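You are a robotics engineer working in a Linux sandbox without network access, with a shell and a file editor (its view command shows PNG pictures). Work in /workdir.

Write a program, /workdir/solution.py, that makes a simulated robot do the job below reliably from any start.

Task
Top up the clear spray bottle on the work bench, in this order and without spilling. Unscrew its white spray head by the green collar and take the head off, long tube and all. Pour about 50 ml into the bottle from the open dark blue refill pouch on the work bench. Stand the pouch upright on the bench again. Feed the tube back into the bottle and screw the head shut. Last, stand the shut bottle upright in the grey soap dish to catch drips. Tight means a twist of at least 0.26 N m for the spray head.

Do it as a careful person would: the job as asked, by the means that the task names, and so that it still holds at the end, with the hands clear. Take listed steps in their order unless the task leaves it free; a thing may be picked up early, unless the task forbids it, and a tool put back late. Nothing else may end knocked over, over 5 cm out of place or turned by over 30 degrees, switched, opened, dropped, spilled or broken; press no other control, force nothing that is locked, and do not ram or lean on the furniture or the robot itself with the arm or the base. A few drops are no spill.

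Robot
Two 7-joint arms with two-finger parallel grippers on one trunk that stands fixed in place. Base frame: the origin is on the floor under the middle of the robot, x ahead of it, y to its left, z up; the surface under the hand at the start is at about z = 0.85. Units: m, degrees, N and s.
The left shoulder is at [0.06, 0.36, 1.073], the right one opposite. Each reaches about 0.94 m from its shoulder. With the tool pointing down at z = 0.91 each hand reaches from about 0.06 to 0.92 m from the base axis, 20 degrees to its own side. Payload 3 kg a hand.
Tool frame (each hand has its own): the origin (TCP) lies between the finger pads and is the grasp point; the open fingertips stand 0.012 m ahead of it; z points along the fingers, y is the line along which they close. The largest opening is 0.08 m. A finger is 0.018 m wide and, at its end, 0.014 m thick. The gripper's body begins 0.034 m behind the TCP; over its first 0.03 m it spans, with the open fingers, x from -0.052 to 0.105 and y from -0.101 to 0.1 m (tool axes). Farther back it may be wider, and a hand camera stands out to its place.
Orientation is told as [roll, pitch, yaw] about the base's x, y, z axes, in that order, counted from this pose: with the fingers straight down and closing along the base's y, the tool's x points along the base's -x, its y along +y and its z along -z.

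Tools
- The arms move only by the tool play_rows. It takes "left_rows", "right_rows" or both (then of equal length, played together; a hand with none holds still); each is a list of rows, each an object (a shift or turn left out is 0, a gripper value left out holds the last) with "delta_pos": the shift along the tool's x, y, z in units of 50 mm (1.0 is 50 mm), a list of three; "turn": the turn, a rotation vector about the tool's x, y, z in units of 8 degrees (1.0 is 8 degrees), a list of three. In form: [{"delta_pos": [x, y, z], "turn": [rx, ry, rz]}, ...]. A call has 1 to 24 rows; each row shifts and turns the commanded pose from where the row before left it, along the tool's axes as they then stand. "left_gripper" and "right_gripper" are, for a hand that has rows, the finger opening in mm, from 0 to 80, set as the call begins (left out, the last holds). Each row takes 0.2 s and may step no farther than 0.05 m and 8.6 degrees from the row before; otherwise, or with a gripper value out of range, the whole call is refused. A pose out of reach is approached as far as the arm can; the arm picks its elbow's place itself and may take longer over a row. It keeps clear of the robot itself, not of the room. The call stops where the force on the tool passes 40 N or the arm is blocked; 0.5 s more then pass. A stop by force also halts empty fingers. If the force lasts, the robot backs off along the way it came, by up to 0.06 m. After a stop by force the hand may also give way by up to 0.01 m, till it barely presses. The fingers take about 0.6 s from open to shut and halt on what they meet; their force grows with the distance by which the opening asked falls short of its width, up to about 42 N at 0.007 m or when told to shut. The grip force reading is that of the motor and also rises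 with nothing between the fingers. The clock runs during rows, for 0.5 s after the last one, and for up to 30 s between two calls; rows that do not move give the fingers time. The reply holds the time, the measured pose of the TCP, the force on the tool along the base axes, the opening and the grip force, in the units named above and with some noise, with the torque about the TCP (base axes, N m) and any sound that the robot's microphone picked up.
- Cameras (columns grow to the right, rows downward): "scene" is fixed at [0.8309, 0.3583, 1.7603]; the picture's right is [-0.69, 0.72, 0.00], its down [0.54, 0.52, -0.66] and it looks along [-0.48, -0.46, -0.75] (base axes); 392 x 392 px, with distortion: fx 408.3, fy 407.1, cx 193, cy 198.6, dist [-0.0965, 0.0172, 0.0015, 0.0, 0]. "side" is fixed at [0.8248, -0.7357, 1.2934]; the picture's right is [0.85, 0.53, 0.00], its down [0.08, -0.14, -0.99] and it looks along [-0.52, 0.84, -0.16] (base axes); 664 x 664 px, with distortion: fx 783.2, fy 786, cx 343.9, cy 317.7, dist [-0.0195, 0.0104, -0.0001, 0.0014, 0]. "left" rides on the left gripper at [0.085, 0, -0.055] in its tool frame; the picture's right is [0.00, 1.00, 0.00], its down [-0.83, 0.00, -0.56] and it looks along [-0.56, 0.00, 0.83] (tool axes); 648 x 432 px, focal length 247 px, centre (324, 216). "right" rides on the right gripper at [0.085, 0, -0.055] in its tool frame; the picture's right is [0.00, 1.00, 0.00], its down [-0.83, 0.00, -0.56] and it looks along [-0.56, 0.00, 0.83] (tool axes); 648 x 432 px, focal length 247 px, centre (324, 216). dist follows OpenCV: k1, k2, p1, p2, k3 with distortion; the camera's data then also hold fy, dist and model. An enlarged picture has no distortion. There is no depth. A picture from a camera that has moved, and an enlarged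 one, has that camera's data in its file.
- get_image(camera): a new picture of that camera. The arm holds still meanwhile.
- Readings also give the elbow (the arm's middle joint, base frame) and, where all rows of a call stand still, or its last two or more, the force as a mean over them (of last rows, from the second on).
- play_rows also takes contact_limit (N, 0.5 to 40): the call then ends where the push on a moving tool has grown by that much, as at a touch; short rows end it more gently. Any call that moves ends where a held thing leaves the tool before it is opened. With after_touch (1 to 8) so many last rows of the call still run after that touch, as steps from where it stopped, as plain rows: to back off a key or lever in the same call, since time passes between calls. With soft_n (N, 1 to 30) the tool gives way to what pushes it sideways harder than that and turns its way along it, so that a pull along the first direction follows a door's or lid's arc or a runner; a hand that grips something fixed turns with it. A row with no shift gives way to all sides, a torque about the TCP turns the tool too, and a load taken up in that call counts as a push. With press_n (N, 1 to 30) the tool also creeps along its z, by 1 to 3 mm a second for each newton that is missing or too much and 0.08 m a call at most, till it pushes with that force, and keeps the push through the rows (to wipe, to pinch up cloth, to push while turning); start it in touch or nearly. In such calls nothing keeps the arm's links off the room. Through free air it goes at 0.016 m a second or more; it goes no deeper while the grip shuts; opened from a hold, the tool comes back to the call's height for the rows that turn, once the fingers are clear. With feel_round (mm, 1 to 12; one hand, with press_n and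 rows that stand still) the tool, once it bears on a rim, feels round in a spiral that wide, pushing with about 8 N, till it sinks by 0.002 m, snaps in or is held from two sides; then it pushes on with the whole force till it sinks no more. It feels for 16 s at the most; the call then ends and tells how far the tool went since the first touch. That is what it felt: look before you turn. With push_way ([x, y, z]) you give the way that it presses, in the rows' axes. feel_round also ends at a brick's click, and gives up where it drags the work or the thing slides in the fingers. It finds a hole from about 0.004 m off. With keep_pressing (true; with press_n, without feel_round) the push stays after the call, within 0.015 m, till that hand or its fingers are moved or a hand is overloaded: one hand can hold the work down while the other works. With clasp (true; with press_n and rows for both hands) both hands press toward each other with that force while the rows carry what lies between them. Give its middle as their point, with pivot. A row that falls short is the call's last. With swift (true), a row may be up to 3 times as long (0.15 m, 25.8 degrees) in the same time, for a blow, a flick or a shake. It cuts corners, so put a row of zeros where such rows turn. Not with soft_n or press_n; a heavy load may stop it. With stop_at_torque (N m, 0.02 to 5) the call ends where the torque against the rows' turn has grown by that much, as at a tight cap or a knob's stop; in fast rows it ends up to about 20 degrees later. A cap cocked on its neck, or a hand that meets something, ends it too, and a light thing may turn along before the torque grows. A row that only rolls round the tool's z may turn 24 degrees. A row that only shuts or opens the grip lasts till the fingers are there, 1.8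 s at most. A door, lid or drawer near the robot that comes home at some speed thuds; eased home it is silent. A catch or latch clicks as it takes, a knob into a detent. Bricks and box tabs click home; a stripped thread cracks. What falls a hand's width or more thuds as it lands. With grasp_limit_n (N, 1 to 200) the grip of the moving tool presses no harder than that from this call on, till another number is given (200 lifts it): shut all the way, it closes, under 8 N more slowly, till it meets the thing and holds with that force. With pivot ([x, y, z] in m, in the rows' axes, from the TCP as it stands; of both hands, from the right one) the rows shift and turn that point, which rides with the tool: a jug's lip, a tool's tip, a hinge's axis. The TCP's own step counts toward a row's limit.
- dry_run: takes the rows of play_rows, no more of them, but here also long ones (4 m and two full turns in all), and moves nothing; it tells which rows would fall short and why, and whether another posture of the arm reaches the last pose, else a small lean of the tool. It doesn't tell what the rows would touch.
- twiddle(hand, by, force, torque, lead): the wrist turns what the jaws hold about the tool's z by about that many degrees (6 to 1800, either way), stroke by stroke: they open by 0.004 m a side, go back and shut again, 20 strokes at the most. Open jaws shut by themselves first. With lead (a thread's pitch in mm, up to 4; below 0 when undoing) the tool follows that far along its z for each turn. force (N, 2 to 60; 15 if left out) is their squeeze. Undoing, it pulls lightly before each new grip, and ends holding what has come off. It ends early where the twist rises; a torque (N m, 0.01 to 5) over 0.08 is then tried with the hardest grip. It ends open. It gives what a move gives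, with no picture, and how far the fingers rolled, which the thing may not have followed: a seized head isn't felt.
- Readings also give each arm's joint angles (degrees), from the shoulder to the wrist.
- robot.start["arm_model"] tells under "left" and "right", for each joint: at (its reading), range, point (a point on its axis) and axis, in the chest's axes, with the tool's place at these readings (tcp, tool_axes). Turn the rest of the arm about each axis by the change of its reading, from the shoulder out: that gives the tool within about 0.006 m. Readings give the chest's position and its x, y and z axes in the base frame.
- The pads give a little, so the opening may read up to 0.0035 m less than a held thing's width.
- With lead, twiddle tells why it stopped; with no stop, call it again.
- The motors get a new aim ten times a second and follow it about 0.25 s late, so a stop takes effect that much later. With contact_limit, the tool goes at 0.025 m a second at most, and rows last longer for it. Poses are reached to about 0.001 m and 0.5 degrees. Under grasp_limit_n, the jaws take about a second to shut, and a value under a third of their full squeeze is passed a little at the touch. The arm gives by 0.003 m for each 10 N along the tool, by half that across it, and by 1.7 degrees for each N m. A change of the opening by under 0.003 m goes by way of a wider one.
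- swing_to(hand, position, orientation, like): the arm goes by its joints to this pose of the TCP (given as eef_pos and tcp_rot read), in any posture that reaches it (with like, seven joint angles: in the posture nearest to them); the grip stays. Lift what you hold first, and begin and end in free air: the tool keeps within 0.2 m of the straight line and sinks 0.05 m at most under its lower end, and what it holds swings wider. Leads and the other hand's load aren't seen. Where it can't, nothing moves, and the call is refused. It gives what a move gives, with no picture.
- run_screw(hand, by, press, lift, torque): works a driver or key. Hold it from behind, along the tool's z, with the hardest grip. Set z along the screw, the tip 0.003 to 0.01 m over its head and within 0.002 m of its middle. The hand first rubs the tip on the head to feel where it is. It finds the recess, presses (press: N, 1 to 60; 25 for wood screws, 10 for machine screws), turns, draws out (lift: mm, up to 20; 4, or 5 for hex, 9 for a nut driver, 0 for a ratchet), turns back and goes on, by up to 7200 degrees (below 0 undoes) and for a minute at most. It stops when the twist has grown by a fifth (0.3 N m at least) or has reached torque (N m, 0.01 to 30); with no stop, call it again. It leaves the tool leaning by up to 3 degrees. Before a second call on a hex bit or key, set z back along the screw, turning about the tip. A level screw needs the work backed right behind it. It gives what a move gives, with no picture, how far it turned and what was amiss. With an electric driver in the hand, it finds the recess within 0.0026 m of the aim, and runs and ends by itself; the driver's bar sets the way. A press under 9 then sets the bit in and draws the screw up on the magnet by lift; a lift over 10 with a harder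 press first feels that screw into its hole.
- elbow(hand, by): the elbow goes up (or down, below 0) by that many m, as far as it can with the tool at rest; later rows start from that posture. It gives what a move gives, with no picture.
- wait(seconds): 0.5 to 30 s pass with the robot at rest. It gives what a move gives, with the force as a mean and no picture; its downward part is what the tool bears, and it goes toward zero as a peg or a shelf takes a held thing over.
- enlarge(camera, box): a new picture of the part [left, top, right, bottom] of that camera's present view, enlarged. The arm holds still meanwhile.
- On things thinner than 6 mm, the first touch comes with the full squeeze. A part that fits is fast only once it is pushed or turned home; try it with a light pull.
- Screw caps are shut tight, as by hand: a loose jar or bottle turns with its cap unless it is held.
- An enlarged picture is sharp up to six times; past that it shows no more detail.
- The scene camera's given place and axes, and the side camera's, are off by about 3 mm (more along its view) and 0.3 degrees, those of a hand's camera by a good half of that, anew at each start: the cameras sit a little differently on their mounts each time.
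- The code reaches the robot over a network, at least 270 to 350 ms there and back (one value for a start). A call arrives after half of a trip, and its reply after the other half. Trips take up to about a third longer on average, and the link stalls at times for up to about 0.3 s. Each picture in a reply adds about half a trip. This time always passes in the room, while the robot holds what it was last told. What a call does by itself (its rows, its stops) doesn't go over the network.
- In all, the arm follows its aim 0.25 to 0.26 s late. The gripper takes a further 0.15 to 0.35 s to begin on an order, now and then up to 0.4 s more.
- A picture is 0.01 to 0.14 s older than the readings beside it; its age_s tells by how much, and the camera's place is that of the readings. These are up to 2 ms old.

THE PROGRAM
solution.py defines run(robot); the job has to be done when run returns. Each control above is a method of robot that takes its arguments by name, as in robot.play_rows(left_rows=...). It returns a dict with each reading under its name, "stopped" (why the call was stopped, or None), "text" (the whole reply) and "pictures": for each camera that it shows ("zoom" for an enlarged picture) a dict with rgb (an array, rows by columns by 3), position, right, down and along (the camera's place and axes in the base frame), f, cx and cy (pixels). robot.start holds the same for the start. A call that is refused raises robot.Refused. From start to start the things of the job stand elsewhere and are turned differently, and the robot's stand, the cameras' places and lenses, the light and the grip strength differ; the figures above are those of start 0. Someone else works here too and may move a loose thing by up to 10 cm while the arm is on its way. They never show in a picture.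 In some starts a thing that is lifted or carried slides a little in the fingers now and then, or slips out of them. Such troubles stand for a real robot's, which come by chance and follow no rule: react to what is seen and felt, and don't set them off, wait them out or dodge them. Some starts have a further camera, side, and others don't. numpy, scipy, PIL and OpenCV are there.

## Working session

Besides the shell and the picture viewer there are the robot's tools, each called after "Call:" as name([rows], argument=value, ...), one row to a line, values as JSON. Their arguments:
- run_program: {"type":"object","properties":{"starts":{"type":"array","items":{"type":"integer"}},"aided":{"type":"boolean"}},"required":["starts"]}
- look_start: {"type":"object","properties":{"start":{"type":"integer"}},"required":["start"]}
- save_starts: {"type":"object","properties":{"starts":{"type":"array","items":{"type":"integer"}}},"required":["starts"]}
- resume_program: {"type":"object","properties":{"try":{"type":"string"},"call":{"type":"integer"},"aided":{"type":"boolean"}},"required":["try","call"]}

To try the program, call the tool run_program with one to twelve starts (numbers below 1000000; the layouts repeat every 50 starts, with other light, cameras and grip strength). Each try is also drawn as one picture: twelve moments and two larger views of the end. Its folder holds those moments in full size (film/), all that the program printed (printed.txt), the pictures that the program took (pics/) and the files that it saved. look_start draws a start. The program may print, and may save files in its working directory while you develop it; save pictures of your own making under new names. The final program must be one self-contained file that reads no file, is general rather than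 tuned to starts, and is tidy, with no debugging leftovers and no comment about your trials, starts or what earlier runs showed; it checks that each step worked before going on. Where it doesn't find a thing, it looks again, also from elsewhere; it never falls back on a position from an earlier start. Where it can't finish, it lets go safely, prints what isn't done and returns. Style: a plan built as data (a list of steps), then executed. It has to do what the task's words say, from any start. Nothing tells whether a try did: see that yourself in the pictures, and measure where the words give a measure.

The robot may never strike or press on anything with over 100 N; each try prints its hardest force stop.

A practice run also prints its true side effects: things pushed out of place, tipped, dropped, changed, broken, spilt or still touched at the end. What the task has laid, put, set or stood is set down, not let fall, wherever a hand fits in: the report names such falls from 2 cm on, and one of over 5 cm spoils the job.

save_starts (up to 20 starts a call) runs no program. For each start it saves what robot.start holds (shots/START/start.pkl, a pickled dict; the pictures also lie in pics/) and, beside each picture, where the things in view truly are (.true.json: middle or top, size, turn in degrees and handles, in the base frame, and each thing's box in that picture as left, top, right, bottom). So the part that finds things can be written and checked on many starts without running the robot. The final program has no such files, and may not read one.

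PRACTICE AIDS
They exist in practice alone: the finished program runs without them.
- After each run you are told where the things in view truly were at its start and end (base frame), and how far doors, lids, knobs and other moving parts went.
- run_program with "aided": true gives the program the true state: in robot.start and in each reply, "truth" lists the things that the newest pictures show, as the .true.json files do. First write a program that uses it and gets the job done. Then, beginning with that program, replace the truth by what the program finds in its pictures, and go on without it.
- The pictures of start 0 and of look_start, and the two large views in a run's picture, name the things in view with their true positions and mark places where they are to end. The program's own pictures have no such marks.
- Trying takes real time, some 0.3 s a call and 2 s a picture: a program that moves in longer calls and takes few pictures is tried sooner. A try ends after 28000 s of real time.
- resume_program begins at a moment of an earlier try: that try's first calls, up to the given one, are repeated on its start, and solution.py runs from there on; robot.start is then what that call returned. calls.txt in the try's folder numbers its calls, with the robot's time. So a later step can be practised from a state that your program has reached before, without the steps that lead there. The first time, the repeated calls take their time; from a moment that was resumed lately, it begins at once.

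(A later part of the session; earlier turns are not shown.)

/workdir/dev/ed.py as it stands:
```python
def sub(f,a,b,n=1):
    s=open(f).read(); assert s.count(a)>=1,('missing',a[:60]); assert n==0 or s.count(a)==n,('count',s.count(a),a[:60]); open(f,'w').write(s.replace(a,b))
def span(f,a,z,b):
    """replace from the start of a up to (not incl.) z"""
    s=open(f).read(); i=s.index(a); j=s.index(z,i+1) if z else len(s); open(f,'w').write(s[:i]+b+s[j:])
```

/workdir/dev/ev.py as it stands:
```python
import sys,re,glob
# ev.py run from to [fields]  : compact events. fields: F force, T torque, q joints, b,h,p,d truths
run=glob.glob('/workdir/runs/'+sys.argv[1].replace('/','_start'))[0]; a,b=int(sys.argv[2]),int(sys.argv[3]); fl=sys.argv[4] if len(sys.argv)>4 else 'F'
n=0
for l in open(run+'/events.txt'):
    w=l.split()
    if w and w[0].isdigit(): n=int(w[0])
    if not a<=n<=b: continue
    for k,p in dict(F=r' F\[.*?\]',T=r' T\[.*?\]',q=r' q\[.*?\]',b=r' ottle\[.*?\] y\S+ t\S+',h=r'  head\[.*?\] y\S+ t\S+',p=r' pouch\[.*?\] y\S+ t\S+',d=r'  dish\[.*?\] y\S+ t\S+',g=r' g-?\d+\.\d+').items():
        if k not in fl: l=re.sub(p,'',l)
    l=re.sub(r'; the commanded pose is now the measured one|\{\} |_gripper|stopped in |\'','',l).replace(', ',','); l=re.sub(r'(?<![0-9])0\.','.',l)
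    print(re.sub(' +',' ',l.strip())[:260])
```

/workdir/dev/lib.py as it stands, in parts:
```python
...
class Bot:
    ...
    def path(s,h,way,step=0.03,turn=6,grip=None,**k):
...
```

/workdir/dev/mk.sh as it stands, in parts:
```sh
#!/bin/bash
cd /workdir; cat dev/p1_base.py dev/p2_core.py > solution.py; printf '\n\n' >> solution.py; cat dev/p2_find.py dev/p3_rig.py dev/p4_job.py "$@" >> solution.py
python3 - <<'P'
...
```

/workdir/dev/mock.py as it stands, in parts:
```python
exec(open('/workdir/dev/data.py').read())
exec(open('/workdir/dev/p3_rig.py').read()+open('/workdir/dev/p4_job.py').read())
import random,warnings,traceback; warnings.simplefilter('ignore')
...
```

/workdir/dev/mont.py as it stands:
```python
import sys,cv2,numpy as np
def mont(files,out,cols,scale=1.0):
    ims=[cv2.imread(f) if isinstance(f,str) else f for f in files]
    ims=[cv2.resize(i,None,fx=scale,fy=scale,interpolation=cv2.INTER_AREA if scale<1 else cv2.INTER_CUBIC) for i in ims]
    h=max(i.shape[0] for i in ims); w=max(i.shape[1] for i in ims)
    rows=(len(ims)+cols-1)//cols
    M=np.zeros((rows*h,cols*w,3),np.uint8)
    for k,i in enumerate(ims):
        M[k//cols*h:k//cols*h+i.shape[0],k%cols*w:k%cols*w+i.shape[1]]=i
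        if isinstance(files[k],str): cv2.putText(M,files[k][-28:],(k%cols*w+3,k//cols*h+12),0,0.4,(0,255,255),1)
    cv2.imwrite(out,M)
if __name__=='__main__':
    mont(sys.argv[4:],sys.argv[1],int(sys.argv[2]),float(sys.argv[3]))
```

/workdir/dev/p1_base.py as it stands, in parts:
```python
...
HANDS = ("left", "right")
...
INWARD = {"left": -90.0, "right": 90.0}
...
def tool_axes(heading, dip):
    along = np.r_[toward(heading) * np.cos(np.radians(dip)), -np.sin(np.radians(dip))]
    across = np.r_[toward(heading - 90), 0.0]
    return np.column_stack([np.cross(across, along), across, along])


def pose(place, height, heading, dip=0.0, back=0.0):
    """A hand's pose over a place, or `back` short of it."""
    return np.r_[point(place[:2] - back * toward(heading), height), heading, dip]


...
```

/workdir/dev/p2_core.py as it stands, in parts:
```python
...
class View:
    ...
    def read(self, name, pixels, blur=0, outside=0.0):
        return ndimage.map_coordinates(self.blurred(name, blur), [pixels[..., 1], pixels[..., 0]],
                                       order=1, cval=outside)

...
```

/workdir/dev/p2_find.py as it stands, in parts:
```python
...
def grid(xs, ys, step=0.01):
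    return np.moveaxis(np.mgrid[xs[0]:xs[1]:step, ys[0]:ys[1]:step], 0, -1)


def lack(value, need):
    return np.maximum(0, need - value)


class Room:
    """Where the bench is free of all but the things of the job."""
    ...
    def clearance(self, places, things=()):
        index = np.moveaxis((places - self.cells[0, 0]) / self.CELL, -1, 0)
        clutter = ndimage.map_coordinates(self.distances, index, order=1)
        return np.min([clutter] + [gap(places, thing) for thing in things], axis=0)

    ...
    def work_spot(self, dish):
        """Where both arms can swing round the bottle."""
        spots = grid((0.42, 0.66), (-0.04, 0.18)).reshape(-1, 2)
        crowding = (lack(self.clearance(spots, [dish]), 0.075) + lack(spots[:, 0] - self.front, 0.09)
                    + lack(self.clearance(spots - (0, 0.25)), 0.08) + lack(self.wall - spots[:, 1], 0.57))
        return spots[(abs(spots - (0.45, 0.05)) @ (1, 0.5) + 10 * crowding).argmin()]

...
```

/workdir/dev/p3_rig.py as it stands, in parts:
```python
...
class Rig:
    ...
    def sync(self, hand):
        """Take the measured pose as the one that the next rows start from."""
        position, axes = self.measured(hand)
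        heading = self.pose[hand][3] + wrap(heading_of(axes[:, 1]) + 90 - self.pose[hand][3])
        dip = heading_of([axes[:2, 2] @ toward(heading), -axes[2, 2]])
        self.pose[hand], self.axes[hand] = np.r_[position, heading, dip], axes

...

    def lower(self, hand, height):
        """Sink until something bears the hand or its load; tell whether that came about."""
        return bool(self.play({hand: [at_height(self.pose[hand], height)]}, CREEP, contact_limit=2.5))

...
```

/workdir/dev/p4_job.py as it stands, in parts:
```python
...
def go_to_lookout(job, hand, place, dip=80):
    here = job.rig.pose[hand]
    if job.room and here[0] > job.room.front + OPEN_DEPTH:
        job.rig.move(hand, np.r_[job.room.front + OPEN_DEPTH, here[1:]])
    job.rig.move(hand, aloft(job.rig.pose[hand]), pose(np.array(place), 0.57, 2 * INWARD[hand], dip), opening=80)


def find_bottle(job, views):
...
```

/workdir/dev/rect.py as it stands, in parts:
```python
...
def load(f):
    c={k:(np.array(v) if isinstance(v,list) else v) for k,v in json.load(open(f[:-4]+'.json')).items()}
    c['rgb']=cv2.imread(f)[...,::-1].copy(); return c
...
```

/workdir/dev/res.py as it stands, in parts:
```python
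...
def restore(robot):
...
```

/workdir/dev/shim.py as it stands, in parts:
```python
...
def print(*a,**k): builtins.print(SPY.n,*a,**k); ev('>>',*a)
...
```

```bash
cd /workdir; python3 dev/ev.py 038/1609 24 101 q | grep " L \[" | sed 's/ R \[.*//; s/ w[.0-9]* / /; s/STOP.*//; s/{[^}]*limit[^}]*}//' | awk '{k=$(NF-1)} k!=p{print} {p=k}' | cut -c1-110 | head -40; cat > dev/t_q1.py <<'P'
import re,glob,sys,numpy as np
R=[]
for run in sorted(glob.glob('/workdir/runs/'+sys.argv[1]+'/events.txt')):
    Q={'L':[],'R':[]}
    for h,q in re.findall(r'([LR]) \[[^\]]*\] F.*? q(\[.*?\])',open(run).read()): Q[h].append(eval(q))
    if len(Q['L'])<50: continue
    L,Rr=np.array(Q['L']),np.array(Q['R'])
    R.append((L[:,0].max(),Rr[:,0].min(),Rr[:,0].max(),L[:,2].min(),Rr[:,2].max(),run.split('/')[3].replace('_start','/')))
print(len(R)); A=np.array([r[:5] for r in R]); print(np.percentile(A,[0,5,25,50,75,95,100],axis=0).T.astype(int))
print([(int(r[0]),r[5]) for r in sorted(R)[-10:]]); print([(int(r[1]),r[5]) for r in sorted(R,key=lambda r:r[1])[:6]])
P
python3 dev/t_q1.py '0[23][1-8]*'
```

```text
27 64.8 L [.5075,.2524,1.2502] q[-5,-18,-4,126,62,91,71] |
30 69.3 L [.422,.2281,1.0783] q[-2,-6,-11,147,71,104,37] |
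32 73.0 {left: 48} L [.41,.1537,1.0791] q[4,-9,-5,151,81,96,38] |
34 76.9 L [.4097,.1525,1.1081] q[4,-13,-5,151,81,97,42] |
35 78.6 L [.4502,.1399,1.109] q[5,-8,-4,144,84,95,43] |
36 82.2  L [.4501,.1395,1.0863] q[5,-5,-4,145,84,95,40] |
37 84.5  L [.4503,.14,1.079] q[5,-4,-4,145,84,95,39] 
38 85.9  L [.4503,.1399,1.079] q[5,-4,-4,145,84,95,39] |
41 90.8 L [.4632,.2203,1.0774] q[-1,0,-10,141,74,102,38] |
43 93.2 L [.4495,.2186,1.0773] q[-1,-8,-10,150,81,96,38] |
50 108.2 L [.4992,.2003,1.079] q[1,20,-6,111,59,122,38] |
52 111.7 {left: 48} L [.4501,.1388,1.0794] q[6,13,-2,122,63,115,38] |
53 113.8  L [.4501,.1391,1.0794] q[5,13,-2,122,63,115,38] |
54 119.9 {stop_at_torque: .8} L [.448,.1399,1.0803] q[11,-27,6,166,135,61,30]
55 122.0  L [.4478,.1399,1.0802] q[11,-27,6,166,135,61,30] |
56 123.5 L [.4489,.1398,1.0812] q[11,-27,6,166,134,61,30] |
58 126.8 L [.4022,.2053,1.0777] q[43,-50,-39,174,116,39,22] |
64 139.6 L [.4482,.2203,1.0788] q[62,-26,-70,151,70,75,43] |
65 141.5 {left: 80} L [.4498,.2177,.9593] q[102,-29,-112,148,67,71,27] |
67 144.6 {left: 80} L [.4474,.1567,.9614] q[108,-31,-108,149,76,64,25] |
69 149.6 L [.4397,.1539,.9614] q[94,-28,-91,162,118,57,0] |
74 162.5 {stop_at_torque: .8} L [.451,.1574,.9613] q[110,-33,-111,146,69,66,28]
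79 172.0 L [.4426,.1554,.9613] q[97,-29,-96,158,103,58,9] |
84 183.3 {stop_at_torque: .8} L [.4503,.1568,.9611] q[110,-34,-111,146,69,65,28]
89 191.8 L [.4481,.1563,.9612] q[107,-32,-108,149,75,63,25] |
91 195.4 L [.4474,.1558,.9621] q[107,-32,-107,149,75,63,25] |
93 200.0 L [.4493,.2172,1.0813] q[61,-25,-69,151,70,76,43] |
100 213.8 L [.5039,.1948,1.0804] q[124,-44,-115,110,35,103,58] |
101 215.4 {hand: left,by: .0950000000000002} L [.5039,.1944,1.081] q[144,-29,-141,107,47,114,47] |
103
[[  16   24   42   62   92  101  164]
 [-145  -95  -57  -56  -54  -51  -25]
 [  11   15   28   43   51   95  146]
 [-164 -109 -101  -72  -62  -31  -14]
 [  38   67   70   71   73  117  164]]
[(96, '033/536'), (98, '026/36'), (100, '034/1312'), (100, '033/332'), (102, '034/1306'), (103, '034/1327'), (114, '036/1409'), (116, '026/25'), (164, '038/1609'), (164, '033/130')]
[(-145, '038/1609'), (-140, '036/1409'), (-139, '025/9'), (-111, '027/18'), (-102, '026/25'), (-96, '027/16')]
```

```bash
cd /workdir; cat > tmp/t6.py <<'P'
import re,glob,sys,numpy as np,collections
C=collections.defaultdict(list)
for run in sorted(glob.glob('/workdir/runs/03[1-8]*/events.txt')):
    step=''; mx={}; spot=None; q4=0
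    for l in open(run):
        if l.startswith('=='): step=l.split()[1]
        if l.startswith('SEE collar') and step=='unscrew' and spot is None: spot=eval(re.findall(r'\[.*?\]',l)[1])[:2]
        for h,q in re.findall(r'([LR]) \[[^\]]*\] F.*? q(\[.*?\])',l):
            q=eval(q); k=(h,step); mx[k]=max(mx.get(k,0),abs(q[2]))
            if k==('L','unscrew'): q4=max(q4,q[3])
    if spot: C[(round(spot[0]*20)/20,round(spot[1]*33)/33)].append([q4]+[mx.get(k,0) for k in(('L','unscrew'),('L','screw_shut'),('R','unscrew'),('R','screw_shut'))])
for k in sorted(C): print(np.round(k,2),len(C[k]),'median',np.median(C[k],axis=0).astype(int),'max',np.max(C[k],axis=0))
P
python3 tmp/t6.py; python3 dev/ev.py 036/1402 40 135 q | grep " L \[" | sed 's/ R \[.*//; s/ w[.0-9]* / /; s/STOP.*//; s/{[^}]*limit[^}]*}//' | awk '{k=substr($0,index($0,"q[")); split(k,a,/[\[,]/)} (a[4]-p)^2>60{print; p=a[4]}' | cut -c1-110; python3 -c "
import pickle; m=pickle.load(open('/workdir/shots/0/start.pkl','rb'))['arm_model']['left']; print(m['range'])"
```

```text
[0.4  0.06] 2 median [174  39  24  24  31] max [174  44  26  37  41]
[0.45 0.06] 51 median [171  18  18  29  42] max [174  22 138  45  48]
[0.45 0.09] 4 median [174  15   5  37  12] max [174  16  23  48  48]
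[0.45 0.12] 2 median [174  75   0  42   0] max [174  76   0  43   0]
[0.45 0.15] 2 median [174 128  56 105  81] max [174 164 113 164 163]
[0.55 0.06] 3 median [152  13   7  27  36] max [158  24  11  30  74]
53 121.5 {stop_at_torque: .8} L [.451,.0498,1.0799] q[15,-19,17,158,151,55,24]
63 141.0 L [.4513,.1294,1.0794] q[6,-9,-2,150,93,87,38] |
68 151.1 L [.4392,.0647,.9602] q[15,2,10,160,144,75,10] |
92 200.2 L [.4493,.1266,1.081] q[4,-9,0,150,94,87,38] |
103 225.2 {stop_at_torque: .8} L [.4497,.047,1.0822] q[17,-19,16,157,152,55,23]
109 237.0 L [.4696,.1249,1.082] q[8,2,-5,137,80,98,41] |
113 246.0 {stop_at_torque: .8} L [.4513,.049,1.0838] q[21,-19,12,157,151,54,22]
116 260.6 L [.4213,.2393,1.3454] q[44,-27,-47,124,66,108,76] |
117 265.0 L [.4115,.3086,1.1287] q[46,21,-67,117,46,145,19] |
[[-164.0, 164.0], [-99.0, 99.0], [-164.0, 164.0], [6.0, 174.0], [-164.0, 164.0], [-33.0, 179.0], [-209.0, 119.0]]
```

```bash
cd /workdir; python3 dev/ev.py 038/1609 0 313 q | grep -E "1\.4[12][0-9]*\]" | cut -c1-100 | awk 'NR<=4|| NR%4==1 || NR%4==2'; echo; python3 dev/ev.py 036/1409 225 400 q | grep " R \[" | sed 's/ L \[[^R]* R / R /; s/ w[.0-9]* / /; s/STOP.*//; s/{[^}]*limit[^}]*}//' | awk '{k=substr($0,index($0,"q[")); split(k,a,/[\[,]/)} (a[4]-p)^2>150{print; p=a[4]}' | cut -c1-110 | head -20; cat > tmp/t7.py <<'P'
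import sys; sys.path.insert(0,'/workdir/dev')
from data import *
M=pickle.load(open('/workdir/shots/0/start.pkl','rb'))['arm_model']
def fk(h,q):
    m=M[h]; p=np.array(m['tcp']); A=np.array(m['tool_axes']).T
    for i in range(6,-1,-1):
        R=Rotation.from_rotvec(np.array(m['axis'][i])*(q[i]-m['at'][i]),degrees=True).as_matrix(); c=np.array(m['point'][i]); p=c+R@(p-c); A=R@A
    return p+[0,0,1.0731],A
def ik(h,g,q0):
    def r(q): p,A=fk(h,q); return np.r_[10*(p-g[:3]),(A-tool_axes(*g[3:])).ravel(),0.01*(q[2]-q0[2])]
    return optimize.least_squares(r,q0).x
for y in(-0.04,0,0.05,0.09,0.13,0.17):
    print(y,[int(ik('left',pose(np.array([x,y]),0.229,-55,back=0.08),[15,-30,0,165,130,50,24])[3]) for x in(0.42,0.44,0.45,0.46,0.47,0.48,0.5)],
      [int(ik('right',pose(np.array([x,y]),0.229,65,back=0.08),[-15,-20,0,160,130,60,24])[3]) for x in(0.42,0.45)])
P
python3 tmp/t7.py
```

```text
1 2.2 {left: 80} L [.3578,.3788,1.4205] w.0798 q[8,-26,-6,89,-3,126,0] |
3 5.4 {right: 80} R [.3592,-.3592,1.4209] w.0799 q[18,-26,-11,88,-4,127,7] |
5 8.3 {left: 80} L [.3598,.1389,1.4197] w.0798 q[13,-15,15,80,10,124,32] |
7 11.1 {right: 80} R [.3608,-.1377,1.4203] w.0799 q[23,-14,8,79,8,124,34] |
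9 24.3 {left: 80} L [.3621,.3811,1.4202] w.0798 q[6,-24,-6,88,-3,127,0] |
116 251.0 {left: 80} L [.3591,.3806,1.42] w.0801 q[125,31,-152,88,12,128,-24] |
122 262.6 {right: 80} R [.3593,-.139,1.4185] w.08 q[-9,-18,30,79,14,125,26] |
124 275.2 {left: 80} L [.3587,.3825,1.4206] w.0801 q[125,31,-152,88,12,128,-25] |
165 373.5 {left: 80} L [.3601,.1389,1.4195] w.0795 q[122,35,-131,76,33,135,5] |
167 376.2 {right: 80} R [.3593,-.1378,1.4199] w.0799 q[-24,-20,39,78,18,127,22] |
189 441.9 {right: 80} R [.3588,-.3597,1.4187] w.08 q[-89,48,144,86,-26,137,47] |
191 444.9 {left: 80} L [.3563,.1389,1.4195] w.0795 q[123,36,-132,76,33,135,5] |
233 550.8 {left: 80} L [.3601,.3809,1.4186] w.0794 q[125,31,-152,88,12,128,-25] |
235 556.6 {right: 80} R [.3614,-.3589,1.4225] w.08 q[-88,47,143,84,-26,138,47] |
241 574.3 {left: 80} L [.3596,.3809,1.4173] w.0794 q[124,32,-151,88,12,128,-26] |
247 595.6 {left: 80} L [.3607,.38,1.4188] w.0794 q[115,34,-148,88,15,130,-30] {the right forearm lea
253 607.0 {right: 80} R [.362,-.1385,1.418] w.08 q[-63,33,131,78,-18,126,64] {stops so far: 1} |
255 618.7 {left: 80} L [.3626,.3803,1.4194] w.0794 q[115,34,-147,87,15,130,-30] {stops so far: 1} |

225 490.0 R [.4456,.1189,.9605] q[-87,-36,123,133,138,94,38] |
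263 557.5 R [.444,.056,1.0809] q[-55,-11,85,141,120,78,40] |
270 571.4 R [.5014,.0843,1.0807] q[-114,-46,124,95,106,131,52] |
271 573.4 {hand: right,by: .11140000000000017} R [.5016,.0839,1.0808] q[-140,-33,161,94,85,113,51] |
273 576.9 {right: 48} R [.441,.1398,1.081] q[-118,-32,144,102,95,113,50] |
284 602.5 {hand: right,by: .09630000000000005} R [.4979,.0824,1.0811] q[-139,-33,160,96,85,113,50] |
286 606.1 {right: 48} R [.4413,.1406,1.0807] q[-117,-32,143,102,95,113,50] |
300 638.8 R [.4409,.0606,1.0811] q[-88,1,121,140,116,69,35] |
305 649.0 R [.4354,.1198,.9608] q[-115,-16,163,139,164,66,12] |
311 662.6 {stop_at_torque: .18} R [.4431,.1183,.9608] q[-102,-24,140,134,136,82,29] 
-0.04 [164, 161, 160, 159, 158, 156, 154] [171, 166]
0 [168, 166, 165, 163, 162, 161, 158] [167, 163]
0.05 [174, 171, 170, 168, 167, 165, 162] [162, 158]
0.09 [178, 175, 173, 172, 170, 168, 165] [157, 153]
0.13 [181, 177, 176, 174, 172, 170, 167] [151, 148]
0.17 [183, 179, 177, 175, 173, 171, 168] [146, 142]
```

```bash
cd /workdir; cp dev/p2_find.py dev/p2_037.py; cp dev/p4_job.py dev/p4_037.py; python3 - <<'P'
import sys; sys.path.insert(0,'dev')
from ed import *
f='dev/p2_find.py'
sub(f,'''        """Where both arms can swing round the bottle."""''','''        """Where both arms can swing round the bottle: the farther to the left, the farther out."""''')
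sub(f,'''        return spots[(abs(spots - (0.45, 0.05)) @ (1, 0.5) + 10 * crowding).argmin()]''',
'''        cramp = lack(spots[:, 0], 0.4 + 0.8 * spots[:, 1])
        return spots[(abs(spots - (0.45, 0.05)) @ (1, 0.5) + 10 * crowding + 2 * cramp).argmin()]''')
f='dev/p3_rig.py'
sub(f,'''    def lower(self, hand, height):''','''    def unwind(self, hand):
        """In free air, swing an arm whose shoulder has twisted round back into a posture like its first."""
        if abs(self.state[hand + "_joint angles"][2]) > 110:
            self.state = self.robot.swing_to(
                hand=hand, position=self.state[hand + "_eef_pos"], orientation=self.state[hand + "_tcp_rot"],
                like=self.robot.start[hand + "_joint angles"])
            self.sync(hand)

    def lower(self, hand, height):''')
f='dev/p4_job.py'
sub(f,'''2 * INWARD[hand], dip), opening=80)
''','''2 * INWARD[hand], dip), opening=80)
    job.rig.unwind(hand)
''')
P
cat > tmp/t8.py <<'P'
import sys; sys.path.insert(0,'/workdir/dev')
from data import *
seen={}
for run in sorted(glob.glob('/workdir/runs/03[1-8]*')):
    f=run+'/job_8.pkl'
    if not os.path.exists(f): continue
    S=pickle.load(open(f,'rb')); r=Room.__new__(Room); r.__dict__.update(S['room']); dish=S['dish']
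    spots = grid((0.42, 0.66), (-0.04, 0.18)).reshape(-1, 2)
    crowding = (lack(r.clearance(spots, [dish]), 0.075) + lack(spots[:, 0] - r.front, 0.09)+ lack(r.clearance(spots - (0, 0.25)), 0.08) + lack(r.wall - spots[:, 1], 0.57))
    old=spots[(abs(spots - (0.45, 0.05)) @ (1, 0.5) + 10 * crowding).argmin()]; new=r.work_spot(dish)
    if norm(old-new)>0.005: print(int(run.split('start')[1])%50,np.round(old,2).tolist(),np.round(new,2).tolist(),'crowd',round(crowding[norm(spots-new,axis=1).argmin()],3),end='; ')
P
python3 tmp/t8.py; cat > tmp/x.py <<'P'

def run(robot):
    job=restore(robot); rig=job.rig
    for h in HANDS:
        print(h,rig.state[h+'_eef_pos'],rig.state[h+'_joint angles'])
        try:
            r=SPY.swing_to(hand=h,position=rig.state[h+'_eef_pos'],orientation=rig.state[h+'_tcp_rot'],like=[13.9,-17.1,9.2,96.3,2.8,100.6,23.2]); print(r['time'],r[h+'_eef_pos'],r[h+'_joint angles'],r['stopped'])
        except robot.Refused as e: print('refused',e)
P
grep "==" runs/038_start1609/events.txt | grep make_room | tr '\n' ' '
```

```text
36 [0.42, 0.05] [0.42, 0.02] crowd 0.0; 5 [0.43, 0.05] [0.43, 0.04] crowd 0.0; 6 [0.45, 0.07] [0.46, 0.07] crowd 0.0; 12 [0.45, 0.09] [0.47, 0.09] crowd 0.0; 9 [0.45, 0.14] [0.52, 0.15] crowd 0.0; 37 [0.45, 0.08] [0.43, 0.05] crowd 0.0; 9 [0.45, 0.13] [0.52, 0.15] crowd 0.0; 9 [0.45, 0.13] [0.52, 0.15] crowd 0.0; 37 [0.45, 0.07] [0.44, 0.05] crowd 0.001; 9 [0.45, 0.14] [0.52, 0.15] crowd 0.0; 37 [0.45, 0.08] [0.43, 0.05] crowd 0.0; == make_room 8 == make_room 123 == make_room 168 == make_room 194 == make_room 240 == make_room 254 
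```

```bash
cd /workdir; ls; ls dev; cat dev/mk.sh; wc -l dev/p*.py solution.py
```

```text
__pycache__
dev
pics
runs
shots
solution.py
start0
tmp
data.py
ed.py
ev.py
final_037.py
lib.py
mk.sh
mock.py
mont.py
moved.py
p1_base.py
p2_037.py
p2_core.py
p2_find.py
p3_rig.py
p4_026.py
p4_033.py
p4_037.py
p4_job.py
p4_old.py
pm.sh
probe.py
reach.py
reach2.py
rect.py
res.py
shim.py
shim_truth.py
slides.py
summ.py
t_bend.py
t_cal.py
t_dishq.py
t_dishz.py
t_elbow.py
t_end.py
t_find.py
t_held.py
t_held2.py
t_mem.py
t_misc.py
t_pad.py
t_q1.py
t_q5.py
t_room.py
t_room0.py
t_same.py
t_spill.py
t_sum.py
t_w2.py
t_wide.py
weigh.py
#!/bin/bash
cd /workdir; cat dev/p1_base.py dev/p2_core.py > solution.py; printf '\n\n' >> solution.py; cat dev/p2_find.py dev/p3_rig.py dev/p4_job.py "$@" >> solution.py
python3 - <<'P'
import re; s=open('/workdir/solution.py').read(); s=re.sub(r'\n{4,}','\n\n\n',s); open('/workdir/solution.py','w').write(s); compile(s,'s','exec'); print(s.count('\n'),'lines')
P
   100 dev/p1_base.py
   275 dev/p2_037.py
   131 dev/p2_core.py
   276 dev/p2_find.py
   140 dev/p3_rig.py
   732 dev/p4_026.py
   756 dev/p4_033.py
   759 dev/p4_037.py
   760 dev/p4_job.py
   532 dev/p4_old.py
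     6 dev/probe.py
  1395 solution.py
  5862 total
```

```bash
cd /workdir; cat dev/p3_rig.py
```

```text
# ---------------------------------------------------------------- the robot

class Rig:
    """Moves the hands through poses, and reads their senses."""

    def __init__(self, robot):
        self.robot = robot
        self.state = robot.start
        self.pose = {hand: np.r_[0, 0, 0, 2 * INWARD[hand], 90] for hand in HANDS}
        self.axes = {}
        self.camera = {}
        for hand in HANDS:
            self.sync(hand)
            self.camera[hand] = Camera(robot.start["pictures"][hand], *self.measured(hand))

    def measured(self, hand):
        turn = Rotation.from_euler("xyz", self.state[hand + "_tcp_rot"], degrees=True)
        return np.array(self.state[hand + "_eef_pos"]), turn.as_matrix() * [-1, 1, -1]

    def sync(self, hand):
        """Take the measured pose as the one that the next rows start from."""
        position, axes = self.measured(hand)
        heading = self.pose[hand][3] + wrap(heading_of(axes[:, 1]) + 90 - self.pose[hand][3])
        dip = heading_of([axes[:2, 2] @ toward(heading), -axes[2, 2]])
        self.pose[hand], self.axes[hand] = np.r_[position, heading, dip], axes

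    def rows(self, hand, poses):
        position, axes = self.pose[hand][:3], self.axes[hand]
        rows = []
        for goal in poses:
            goal_axes = tool_axes(*goal[3:])
            turn = Rotation.from_matrix(axes.T @ goal_axes).as_rotvec(degrees=True)
            rows.append({"delta_pos": (axes.T @ (goal[:3] - position) / 0.05).tolist(),
                         "turn": (turn / 8).tolist()})
            position, axes = goal[:3], goal_axes
        return rows

    def play(self, ways, pace, **options):
        """Move hands together through their lists of poses; tell why they stopped early."""
        ways = {hand: np.vstack([self.pose[hand], way]) for hand, way in ways.items()}
        legs = np.diff(np.stack(list(ways.values())), axis=1)
        effort = np.maximum(norm(legs[..., :3], axis=2) / 0.05, norm(legs[..., 3:], axis=2) / 8.6)
        marks = np.r_[0, np.cumsum(effort.max(axis=0) / pace + 1e-6)]
        cuts = np.linspace(0, marks[-1], int(marks[-1] / 22) + 2)
        for begin, end in zip(cuts, cuts[1:]):
            count = np.arange(1, int(end - begin) + 4)
            eased = np.cumsum(np.minimum(3, np.minimum(count, count[::-1])))
            times = begin + (end - begin) * eased / eased[-1]
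            poses = {hand: np.column_stack([np.interp(times, marks, part) for part in way.T])
                     for hand, way in ways.items()}
            rows = {hand + "_rows": self.rows(hand, poses[hand]) for hand in ways}
            self.state = self.robot.play_rows(**rows, **options)
            if self.state["stopped"]:
                for hand in HANDS:
                    self.sync(hand)
                return self.state["stopped"]
            for hand in ways:
                self.arrive(hand, poses[hand][-1])
        return None

    def arrive(self, hand, goal):
        """Note that a hand is at its goal; when it is unloaded, learn from how it misses it."""
        position, axes = self.measured(hand)
        if norm(position - goal[:3]) > 0.012:
            self.sync(hand)
            raise Setback(f"the {hand} hand cannot reach its goal")
        share = 0.2 if norm(self.state[hand + "_wrist_force"]) < 2 else 0.0
        self.pose[hand] = goal + np.r_[share * (position - goal[:3]), 0, 0]
        self.axes[hand] = Rotation.from_matrix([tool_axes(*goal[3:]), axes]).mean([1 - share, share]).as_matrix()

    def move(self, hand, *way, pace=FREE, opening=None):
        stopped = self.play({hand: way}, pace, **({} if opening is None else {hand + "_gripper": opening}))
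        if stopped:
            raise Setback(f"a move of the {hand} hand was stopped: {stopped}")

    def travel(self, hand, goal):
        """Go to a pose; unless it is close by, over the top of all that stands on the bench."""
        here = self.pose[hand]
        if norm(goal[:2] - here[:2]) > 0.025 or abs(goal[3] - here[3]) > 15:
            self.move(hand, aloft(here), aloft(goal), goal)
        elif norm(goal[:3] - here[:3]) > 0.003 or norm(goal[3:] - here[3:]) > 1:
            self.move(hand, goal)

    def raise_elbow(self, hand):
        """Bring an elbow that has sunk back up, so that the forearm stays clear of the pouch."""
        sunk = BENCH + ELBOW_HEIGHT - self.state[hand + "_elbow"][2]
        if sunk > 0.05:
            self.state = self.robot.elbow(hand=hand, by=sunk)

    def unwind(self, hand):
        """In free air, swing an arm whose shoulder has twisted round back into a posture like its first."""
        if abs(self.state[hand + "_joint angles"][2]) > 110:
            self.state = self.robot.swing_to(
                hand=hand, position=self.state[hand + "_eef_pos"], orientation=self.state[hand + "_tcp_rot"],
                like=self.robot.start[hand + "_joint angles"])
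            self.sync(hand)

    def lower(self, hand, height):
        """Sink until something bears the hand or its load; tell whether that came about."""
        return bool(self.play({hand: [at_height(self.pose[hand], height)]}, CREEP, contact_limit=2.5))

    def feel_home(self, hand):
        """Press a held thing lightly down on a rim, and feel round for where it sinks."""
        self.state = self.robot.play_rows(
            **{hand + "_rows": [{}] * 3}, press_n=4, feel_round=4, push_way=(-UP @ self.axes[hand]).tolist())
        self.sync(hand)

    def height(self, hand):
        return self.pose[hand][2] - BENCH

    def reaches(self, hand, *way):
        reply = self.robot.dry_run(**{hand + "_rows": self.rows(hand, way)})
        return "every row is in reach" in reply["text"]

    def grip(self, hand, opening, force=200):
        """Set the fingers' opening in millimetres."""
        self.state = self.robot.play_rows(
            **{hand + "_rows": [{}] * 2, hand + "_gripper": opening}, grasp_limit_n=force)

    def width(self, hand):
        return self.state[hand + "_width"]

    def feel(self, hand, count=1):
        """The mean force and torque on a resting hand."""
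        readings = []
        for _ in range(count):
            self.state = self.robot.wait(seconds=0.5)
            readings.append([self.state[hand + "_mean force"], self.state[hand + "_torque"]])
        return np.mean(readings, axis=0)

    def look(self, hand, at=None, span=0.05):
        """A view from a hand: the whole picture, or enlarged to `span` round a point."""
        camera = self.camera[hand]
        if at is None:
            return camera.view(self.robot.get_image(camera=hand)["pictures"][hand])
        position, axes = self.measured(hand)
        box = camera.box(axes.T @ (at - position), span)
        return camera.view(self.robot.enlarge(camera=hand, box=box)["pictures"]["zoom"])
```

```bash
cd /workdir; sed -n 1,400p dev/p4_job.py
```

```text
# ---------------------------------------------------------------- holding and looking

class Hold(NamedTuple):
    widths: tuple   # the openings at which the fingers really hold the thing
    opening: float  # to take it and to let it go, in millimetres
    force: float


BY_COLLAR = Hold((0.015, 0.04), 48, 200)
BY_BODY = Hold((0.042, 0.058), 80, 35)
BY_SEAL = Hold((0.0006, 0.008), 34, 200)

STANDOFF = 0.08
ROUGHLY = 0.025    # how well a thing's place is known from afar
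SETTLING = 0.04    # how far a thing that was held askew may rock when it is let go
OVER_SMALL_THINGS = COLLAR_HEIGHT + 0.072
OPEN_DEPTH = 0.42  # farther in from the bench's edge, there may be a shelf overhead

# Where each hand looks over the bench from. It rests at the first place and sets out from the second.
LOOKOUTS = {"left": [(0.36, 0.38), (0.36, 0.14), (0.5, 0.2), (0.3, 0.2)],
            "right": [(0.36, -0.36), (0.36, -0.14), (0.5, -0.2), (0.3, -0.2)]}


class Job:
    """What is known of the things on the bench."""

    def __init__(self, robot):
        self.rig = Rig(robot)
        self.holds = dict.fromkeys(HANDS)
        self.views = []        # of the whole bench
        self.room = None
        self.bottle = None     # x, y, the nozzle's heading, the spray head's lift
        self.body = None       # the heading of the bottle's long side
        self.pouch = None      # x, y, the heading of its mouth, 0
        self.dish = None       # x, y, the heading of its long side, 0
        self.turner = "left"   # the hand that works the collar; the other holds the bottle
        self.undone = False    # the collar is not tight
        self.head_off = False
        self.seat = None       # of the pouch, while it is in the pouring hand
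        self.tilt = 80.0       # of the pouch, for the next sip
        self.poured = 0.0


def holding(job, hand):
    hold = job.holds[hand]
    return hold is not None and hold.widths[0] < job.rig.width(hand) < hold.widths[1]


def check_hold(job, hand):
    if not holding(job, hand):
        raise Setback(f"the {hand} hand has lost its hold")


def take(job, hand, hold, *approach):
    job.holds[hand] = hold
    job.rig.move(hand, *approach, pace=CLOSE, opening=hold.opening)
    job.rig.grip(hand, 0, hold.force)
    check_hold(job, hand)


def let_go(job, hand):
    """Open the fingers. A thing whose weight is still felt clings to a pad, and is wiped off on its support."""
    rig, here = job.rig, job.rig.pose[hand]
    rig.grip(hand, job.holds[hand].opening)
    for _ in range(3):
        rig.move(hand, shifted(here, up=0.003), pace=CLOSE)
        if rig.feel(hand)[0][2] > -0.45:
            job.holds[hand] = None
            return
        rig.move(hand, shifted(here, up=-0.004), pace=CLOSE)
    raise Setback(f"the {hand} hand does not get rid of its load")


def release(job, hand):
    """Let go, and draw the fingers straight back."""
    here = job.rig.pose[hand]
    let_go(job, hand)
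    job.rig.move(hand, here - np.r_[STANDOFF * tool_axes(*here[3:])[:, 2], 0, 0], pace=CARRY)


def lift(job, hand, by):
    job.rig.move(hand, shifted(job.rig.pose[hand], up=by), pace=CLOSE)
    check_hold(job, hand)


def carry(job, hand, route, heading):
    """Carry a lifted thing along a route; on the way, the hand turns to a heading."""
    here = job.rig.pose[hand]
    places = np.array([here[:2], *route])
    if job.room.is_tight(places):
        here = at_height(here, OVER_SMALL_THINGS)
    covered = np.cumsum(norm(np.diff(places, axis=0), axis=1) + 1e-6)
    headings = here[3] + (heading - here[3]) * covered / covered[-1]
    job.rig.move(hand, here, *[np.r_[place, here[2], turned, here[4]] for place, turned in zip(route, headings)],
                 pace=CARRY)
    check_hold(job, hand)


def set_down(job, hand, height, within=np.inf):
    """Lower a held thing until it stands, which it should with the hand at this height, and let it go."""
    if not job.rig.lower(hand, height - 0.015) or abs(job.rig.height(hand) - height) > within:
        raise Setback(f"the {hand} hand's load does not meet its support")
    release(job, hand)


def go_to_lookout(job, hand, place, dip=80):
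    here = job.rig.pose[hand]
    if job.room and here[0] > job.room.front + OPEN_DEPTH:
        job.rig.move(hand, np.r_[job.room.front + OPEN_DEPTH, here[1:]])
    job.rig.move(hand, aloft(job.rig.pose[hand]), pose(np.array(place), 0.57, 2 * INWARD[hand], dip), opening=80)
    job.rig.unwind(hand)


def find_bottle(job, views):
    """The bottle and the heading of its long side, or None."""
    if job.head_off:
        body = locate(BOTTLE, views, np.r_[job.bottle[:2], job.body, 0])
        bottle = None if body is None else np.r_[body[:2], job.bottle[2:]]
    elif job.bottle is None:
        bottle = locate(HEAD, views)
    else:
        bottle = locate(LOOSE_HEAD if job.undone else HEAD, views, job.bottle, 0.2)
    if bottle is None:
        return None
    if job.undone and norm(bottle[:2] - job.bottle[:2]) < ROUGHLY:
        return bottle, job.body
    body = locate(BOTTLE, views, np.r_[bottle[:3], 0], 0.01)
    in_line = body is None or (not job.undone and abs(wrap(body[2] - bottle[2], 180)) < 30)
    return bottle, bottle[2] if in_line else body[2]


def survey(job):
    """Look from more and more places, until the bottle, the pouch and the dish are all found."""
    views = []
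    for turn in range(len(LOOKOUTS["right"])):
        for hand in ["right"] if job.head_off else HANDS:
            go_to_lookout(job, hand, LOOKOUTS[hand][turn])
            views.append(job.rig.look(hand))
            if turn > 1:
                go_to_lookout(job, hand, LOOKOUTS[hand][1])
        if len(views) > 2:
            found = find_bottle(job, views), locate(POUCH, views), locate(DISH, views)
            if all(thing is not None for thing in found):
                (job.bottle, job.body), job.pouch, job.dish = found
                job.views = job.views[:4] + views
                job.room = Room(job.views, job.bottle, job.pouch, job.dish)
                return
    raise Setback("the bottle, the pouch and the dish are not all seen standing on the bench")


# ---------------------------------------------------------------- setting out

# The headings from which each hand can turn the collar, and hold the bottle's body.
TURN_RANGE = {"left": (-135.0, -55.0), "right": (65.0, 135.0)}
HOLD_RANGE = {"left": (-95.0, -60.0), "right": (60.0, 95.0)}
NOZZLE_LEEWAY = 45.0  # the collar is free only from behind the nozzle, give or take this
LEAST_BEND = 16.0     # of a level wrist; straighter, it runs into a joint's stop
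POUR_HEADING = 80.0


def at_collar(bottle, heading, back=0.0):
    return pose(bottle, COLLAR_HEIGHT + bottle[3], heading, back=back)


def fits_collar(job, hand, bottle, heading):
    """Whether a hand can get at the collar from this heading: wrist bent inward, clear of the pouch and the wall."""
    bend = wrap(heading - heading_of(bottle[:2] - SHOULDER[hand])) * np.sign(INWARD[hand])
    arm = bottle[:2] - np.outer([0.12, 0.22, 0.32], toward(heading))
    return (bend > LEAST_BEND and gap(arm, job.pouch).min() > 0.11 and arm[:, 1].max() < job.room.wall - 0.1
            and job.rig.reaches(hand, at_collar(bottle, heading, STANDOFF), at_collar(bottle, heading)))


def circle_to(job, hand, heading):
    """Bring a free hand to its standoff from the collar, round the bottle if it is there already."""
    here, goal = job.rig.pose[hand], at_collar(job.bottle, heading, STANDOFF)
    if abs(heading - here[3]) > 1 and norm(here[:3] - at_collar(job.bottle, here[3], STANDOFF)[:3]) < 0.04:
        job.rig.move(hand, *arc(here, job.bottle, heading - here[3]), goal)
    else:
        job.rig.travel(hand, goal)
    job.rig.raise_elbow(hand)


def sight_head(job, hand):
    """Look at the spray head from above and a little to one side, where the nozzle shows."""
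    aside = (0.1 if job.bottle[0] < 0.44 else -0.1, 0)
    job.rig.travel(hand, shifted(pose(job.bottle, 0.4, INWARD[hand], 25, back=0.1), aside))
    job.bottle = confirm(HEAD, [job.rig.look(hand)], job.bottle, ROUGHLY)


def sight_collar(job, hand, tolerance=0.012):
    view = job.rig.look(hand, point(job.bottle, 0.24), 0.05 + tolerance)
    job.bottle = confirm(COLLAR, [view], job.bottle, tolerance)


def grip_collar(job, hand, heading):
    circle_to(job, hand, heading)
    sight_collar(job, hand)
    take(job, hand, BY_COLLAR, at_collar(job.bottle, heading, 0.05), at_collar(job.bottle, heading))


def carry_bottle(job, hand, spot, heading, obstacles):
    angle = heading - job.rig.pose[hand][3]
    carry(job, hand, job.room.route(job.bottle, spot, obstacles), heading)
    job.bottle = np.r_[spot[:2], job.bottle[2] + angle, job.bottle[3]]
    job.body += angle


def shift_bottle(job, spot):
    """Carry the bottle to a spot by its collar, and stand it with its long side across the robot."""
    turn = wrap(90 - job.body, 180)
    for hand, aside in product(HANDS, (-10, -25, 5, -40, 20, 35)):
        heading = wrap(job.bottle[2] + aside)
        handy = max(abs(heading - INWARD[hand]), abs(heading + turn - INWARD[hand])) < 60
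        if handy and fits_collar(job, hand, job.bottle, heading):
            grip_collar(job, hand, heading)
            lift(job, hand, 0.03)
            carry_bottle(job, hand, spot, heading + turn, [job.pouch, job.dish])
            set_down(job, hand, COLLAR_HEIGHT)
            sight_collar(job, hand, SETTLING)
            return
    raise Setback("the collar is out of reach")


def make_room(job):
    """Move the bottle off if its head is in the way of a hand over the pouch."""
    ends = job.bottle[:2] + np.outer([-0.04, 0.01, 0.06], toward(job.bottle[2]))
    if norm(ends - job.pouch[:2], axis=1).min() < 0.135:
        go_to_lookout(job, "right", LOOKOUTS["right"][0])
        sight_head(job, "left")
        shift_bottle(job, job.room.spot_aside(job.bottle, job.pouch, job.dish))
    go_to_lookout(job, "left", LOOKOUTS["left"][0])


def park_pouch(job):
    """Stand the pouch to the right of where the bottle is worked on, with its mouth toward it."""
    rig = job.rig
    work_spot = job.bottle[:2] if job.undone else job.room.work_spot(job.dish)
    spot = job.room.pouch_spot(work_spot, job.dish)
    ahead, aside = job.pouch[:2] - work_spot
    if -0.13 < ahead < 0.07 and -0.56 < aside < -0.445 and abs(wrap(job.pouch[2] - POUR_HEADING)) < 10:
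        return

    def over(height, dip):
        return pose(job.pouch, height, heading + wrap(job.pouch[2] - heading, 180), dip)

    if rig.pose["right"][4] < 45:
        go_to_lookout(job, "right", LOOKOUTS["right"][0])
    heading = 210 + wrap(job.pouch[2] - 210, 180)
    dip = next((dip for dip in (90, 110, 70)
                if rig.reaches("right", aloft(over(LIFT_PINCH, dip)), over(LIFT_PINCH, dip))), None)
    if dip is None:
        raise Setback("the pouch is out of reach")
    rig.travel("right", aloft(over(LIFT_PINCH, dip)))
    job.pouch = confirm(POUCH, [rig.look("right")], job.pouch, ROUGHLY)
    take(job, "right", BY_SEAL, over(0.28, dip), over(LIFT_PINCH, dip))
    lift(job, "right", 0.03)
    heading = rig.pose["right"][3]
    carry(job, "right", job.room.route(job.pouch, spot, [job.bottle, job.dish], tall=job.bottle), heading)
    carry(job, "right", [spot], 170 + wrap(heading + POUR_HEADING - job.pouch[2] - 170))
    set_down(job, "right", LIFT_PINCH)
    job.pouch = confirm(POUCH, [rig.look("right")], np.r_[spot, POUR_HEADING, 0], SETTLING)


def centre_bottle(job):
    """Bring the bottle between the hands."""
    job.rig.travel("right", pose(job.pouch, 0.4, INWARD["right"], 25))
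    sight_head(job, "left")
    spot = job.room.work_spot(job.dish)
    slack = 4 if job.undone else 1
    if norm(job.bottle[:2] - spot) > 0.015 * slack or abs(wrap(job.body - 90, 180)) > 5 * slack:
        shift_bottle(job, spot)
    circle_to(job, "left", INWARD["left"])


# ---------------------------------------------------------------- the screw

SNUG_TORQUE, TIGHT_TORQUE, JAM_TORQUE = 0.18, 0.42, 0.8


def at_body(bottle, heading, back=0.0):
    return pose(bottle, 0.11, heading, back=0.018 + back)


def hold_bottle(job, hand):
    """Take the bottle by its body, so that the other hand can work the collar."""
    in_line = INWARD[hand] + wrap(job.body - INWARD[hand], 180)
    heading = np.clip(in_line, *HOLD_RANGE[hand])
    if abs(heading - in_line) > 25:
        raise Setback("the bottle stands too far askew to be held")
    job.turner, job.body = OTHER[hand], heading
    circle_to(job, hand, heading)
    job.rig.move(hand, at_body(job.bottle, heading, 0.06), opening=BY_BODY.opening)
    if not job.holds[job.turner]:
        sight_collar(job, job.turner, ROUGHLY)
    take(job, hand, BY_BODY, at_body(job.bottle, heading))


def turn_bottle(job, heading):
    """Turn the whole bottle on its spot, until the hand that holds its body has this heading."""
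    hand = OTHER[job.turner]
    angle = heading - job.rig.pose[hand][3]
    if abs(angle) > 1:
        job.rig.move(hand, *arc(job.rig.pose[hand], job.bottle, angle), pace=CARRY)
        job.bottle[2] += 0 if job.head_off else angle
        job.body += angle


def release_bottle(job):
    hand = OTHER[job.turner]
    turn_bottle(job, INWARD[hand])
    let_go(job, hand)
    job.rig.move(hand, at_body(job.bottle, INWARD[hand], 0.06), at_collar(job.bottle, INWARD[hand], STANDOFF),
                 pace=CARRY)


def best_stroke(job, way):
    """The angle of the longest stroke that the hands can make now, and the headings to begin it from."""
    holder = OTHER[job.turner]
    turns = np.linspace(*TURN_RANGE[job.turner][::way], 41)
    holds = np.linspace(*HOLD_RANGE[holder][::-way], 15)
    strokes = [(abs(turns[-1] - turn) + abs(holds[-1] - hold), turn, hold)
               for turn in turns for hold in holds
               if abs(wrap(job.bottle[2] + hold - job.rig.pose[holder][3] - turn)) <= NOZZLE_LEEWAY]
    return max(strokes, default=(0, None, None))


def begin_stroke(job, way):
    """Take a new grip on the collar; the hands change roles when the nozzle has come round."""
    if best_stroke(job, way)[0] < 30:
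        release_bottle(job)
        hold_bottle(job, job.turner)
    angle, turn, hold = best_stroke(job, way)
    if not angle:
        raise Setback("neither hand can get at the collar")
    turn_bottle(job, hold)
    grip_collar(job, job.turner, turn)


def stroke_left(job, way):
    """How far the turning and the holding hand can still swing, undoing for way = 1."""
    turner, holder = job.turner, OTHER[job.turner]
    return np.array([TURN_RANGE[turner][way > 0] - job.rig.pose[turner][3],
                     HOLD_RANGE[holder][way < 0] - job.rig.pose[holder][3]])


def twist(job, way, most=360.0, pace=CARRY, **options):
    """Turn collar and bottle against each other, to the stroke's end or by `most`; tell of any stop."""
    rig, hands = job.rig, (job.turner, OTHER[job.turner])
    starts = [rig.pose[hand] for hand in hands]
    angles = stroke_left(job, way)
    angles *= most / max(np.ptp(angles), most)
    rises = THREAD_PITCH * (angles[0] - angles[1]) / 360, 0.0
    stopped = rig.play({hand: arc(start, job.bottle, angle, rise)
                        for hand, start, angle, rise in zip(hands, starts, angles, rises)}, pace, **options)
    collar, body = [rig.pose[hand][3] - start[3] for hand, start in zip(hands, starts)]
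    job.bottle[2] += collar
    job.bottle[3] = np.clip(job.bottle[3] + THREAD_PITCH * (collar - body) / 360, 0, THREAD_LENGTH)
    job.body += body
    for hand in hands:
        check_hold(job, hand)
    return stopped


def head_comes_up(job):
    """Pull lightly on the collar: lift it off the neck if it is free, and ease off if it is not."""
    before = {hand: [job.rig.pose[hand]] for hand in HANDS}
    held_back = job.rig.play({"left": [shifted(job.rig.pose["left"], up=0.03)]}, CREEP, contact_limit=10)
    check_hold(job, "left")
    if held_back:
        job.rig.play(before, CREEP)
    return not held_back


def unscrew(job):
    """Undo the collar stroke by stroke. One that was loosened before is first run into its thread."""
    hold_bottle(job, "right")
    loosened = job.undone
    if loosened:
        begin_stroke(job, -1)
        twist(job, -1, stop_at_torque=SNUG_TORQUE)
        release(job, job.turner)
    for _ in range(11):
        begin_stroke(job, 1)
        job.undone = True
        stopped = twist(job, 1, stop_at_torque=JAM_TORQUE)
        if stopped:
            raise Setback(f"the collar does not turn: {stopped}")
        may_be_free = loosened or job.bottle[3] > 0.95 * THREAD_LENGTH
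        if job.turner == "left" and may_be_free and head_comes_up(job):
            return
        release(job, job.turner)
    raise Setback("the spray head does not come loose")


def hold_head_aside(job):
    """Lift the tube clear, and hold the spray head where the left camera can watch the bottle."""
    here = job.rig.pose["left"]
    watch = pose(job.bottle[:2] + (-0.039, 0.261), 0.28, -135)
```

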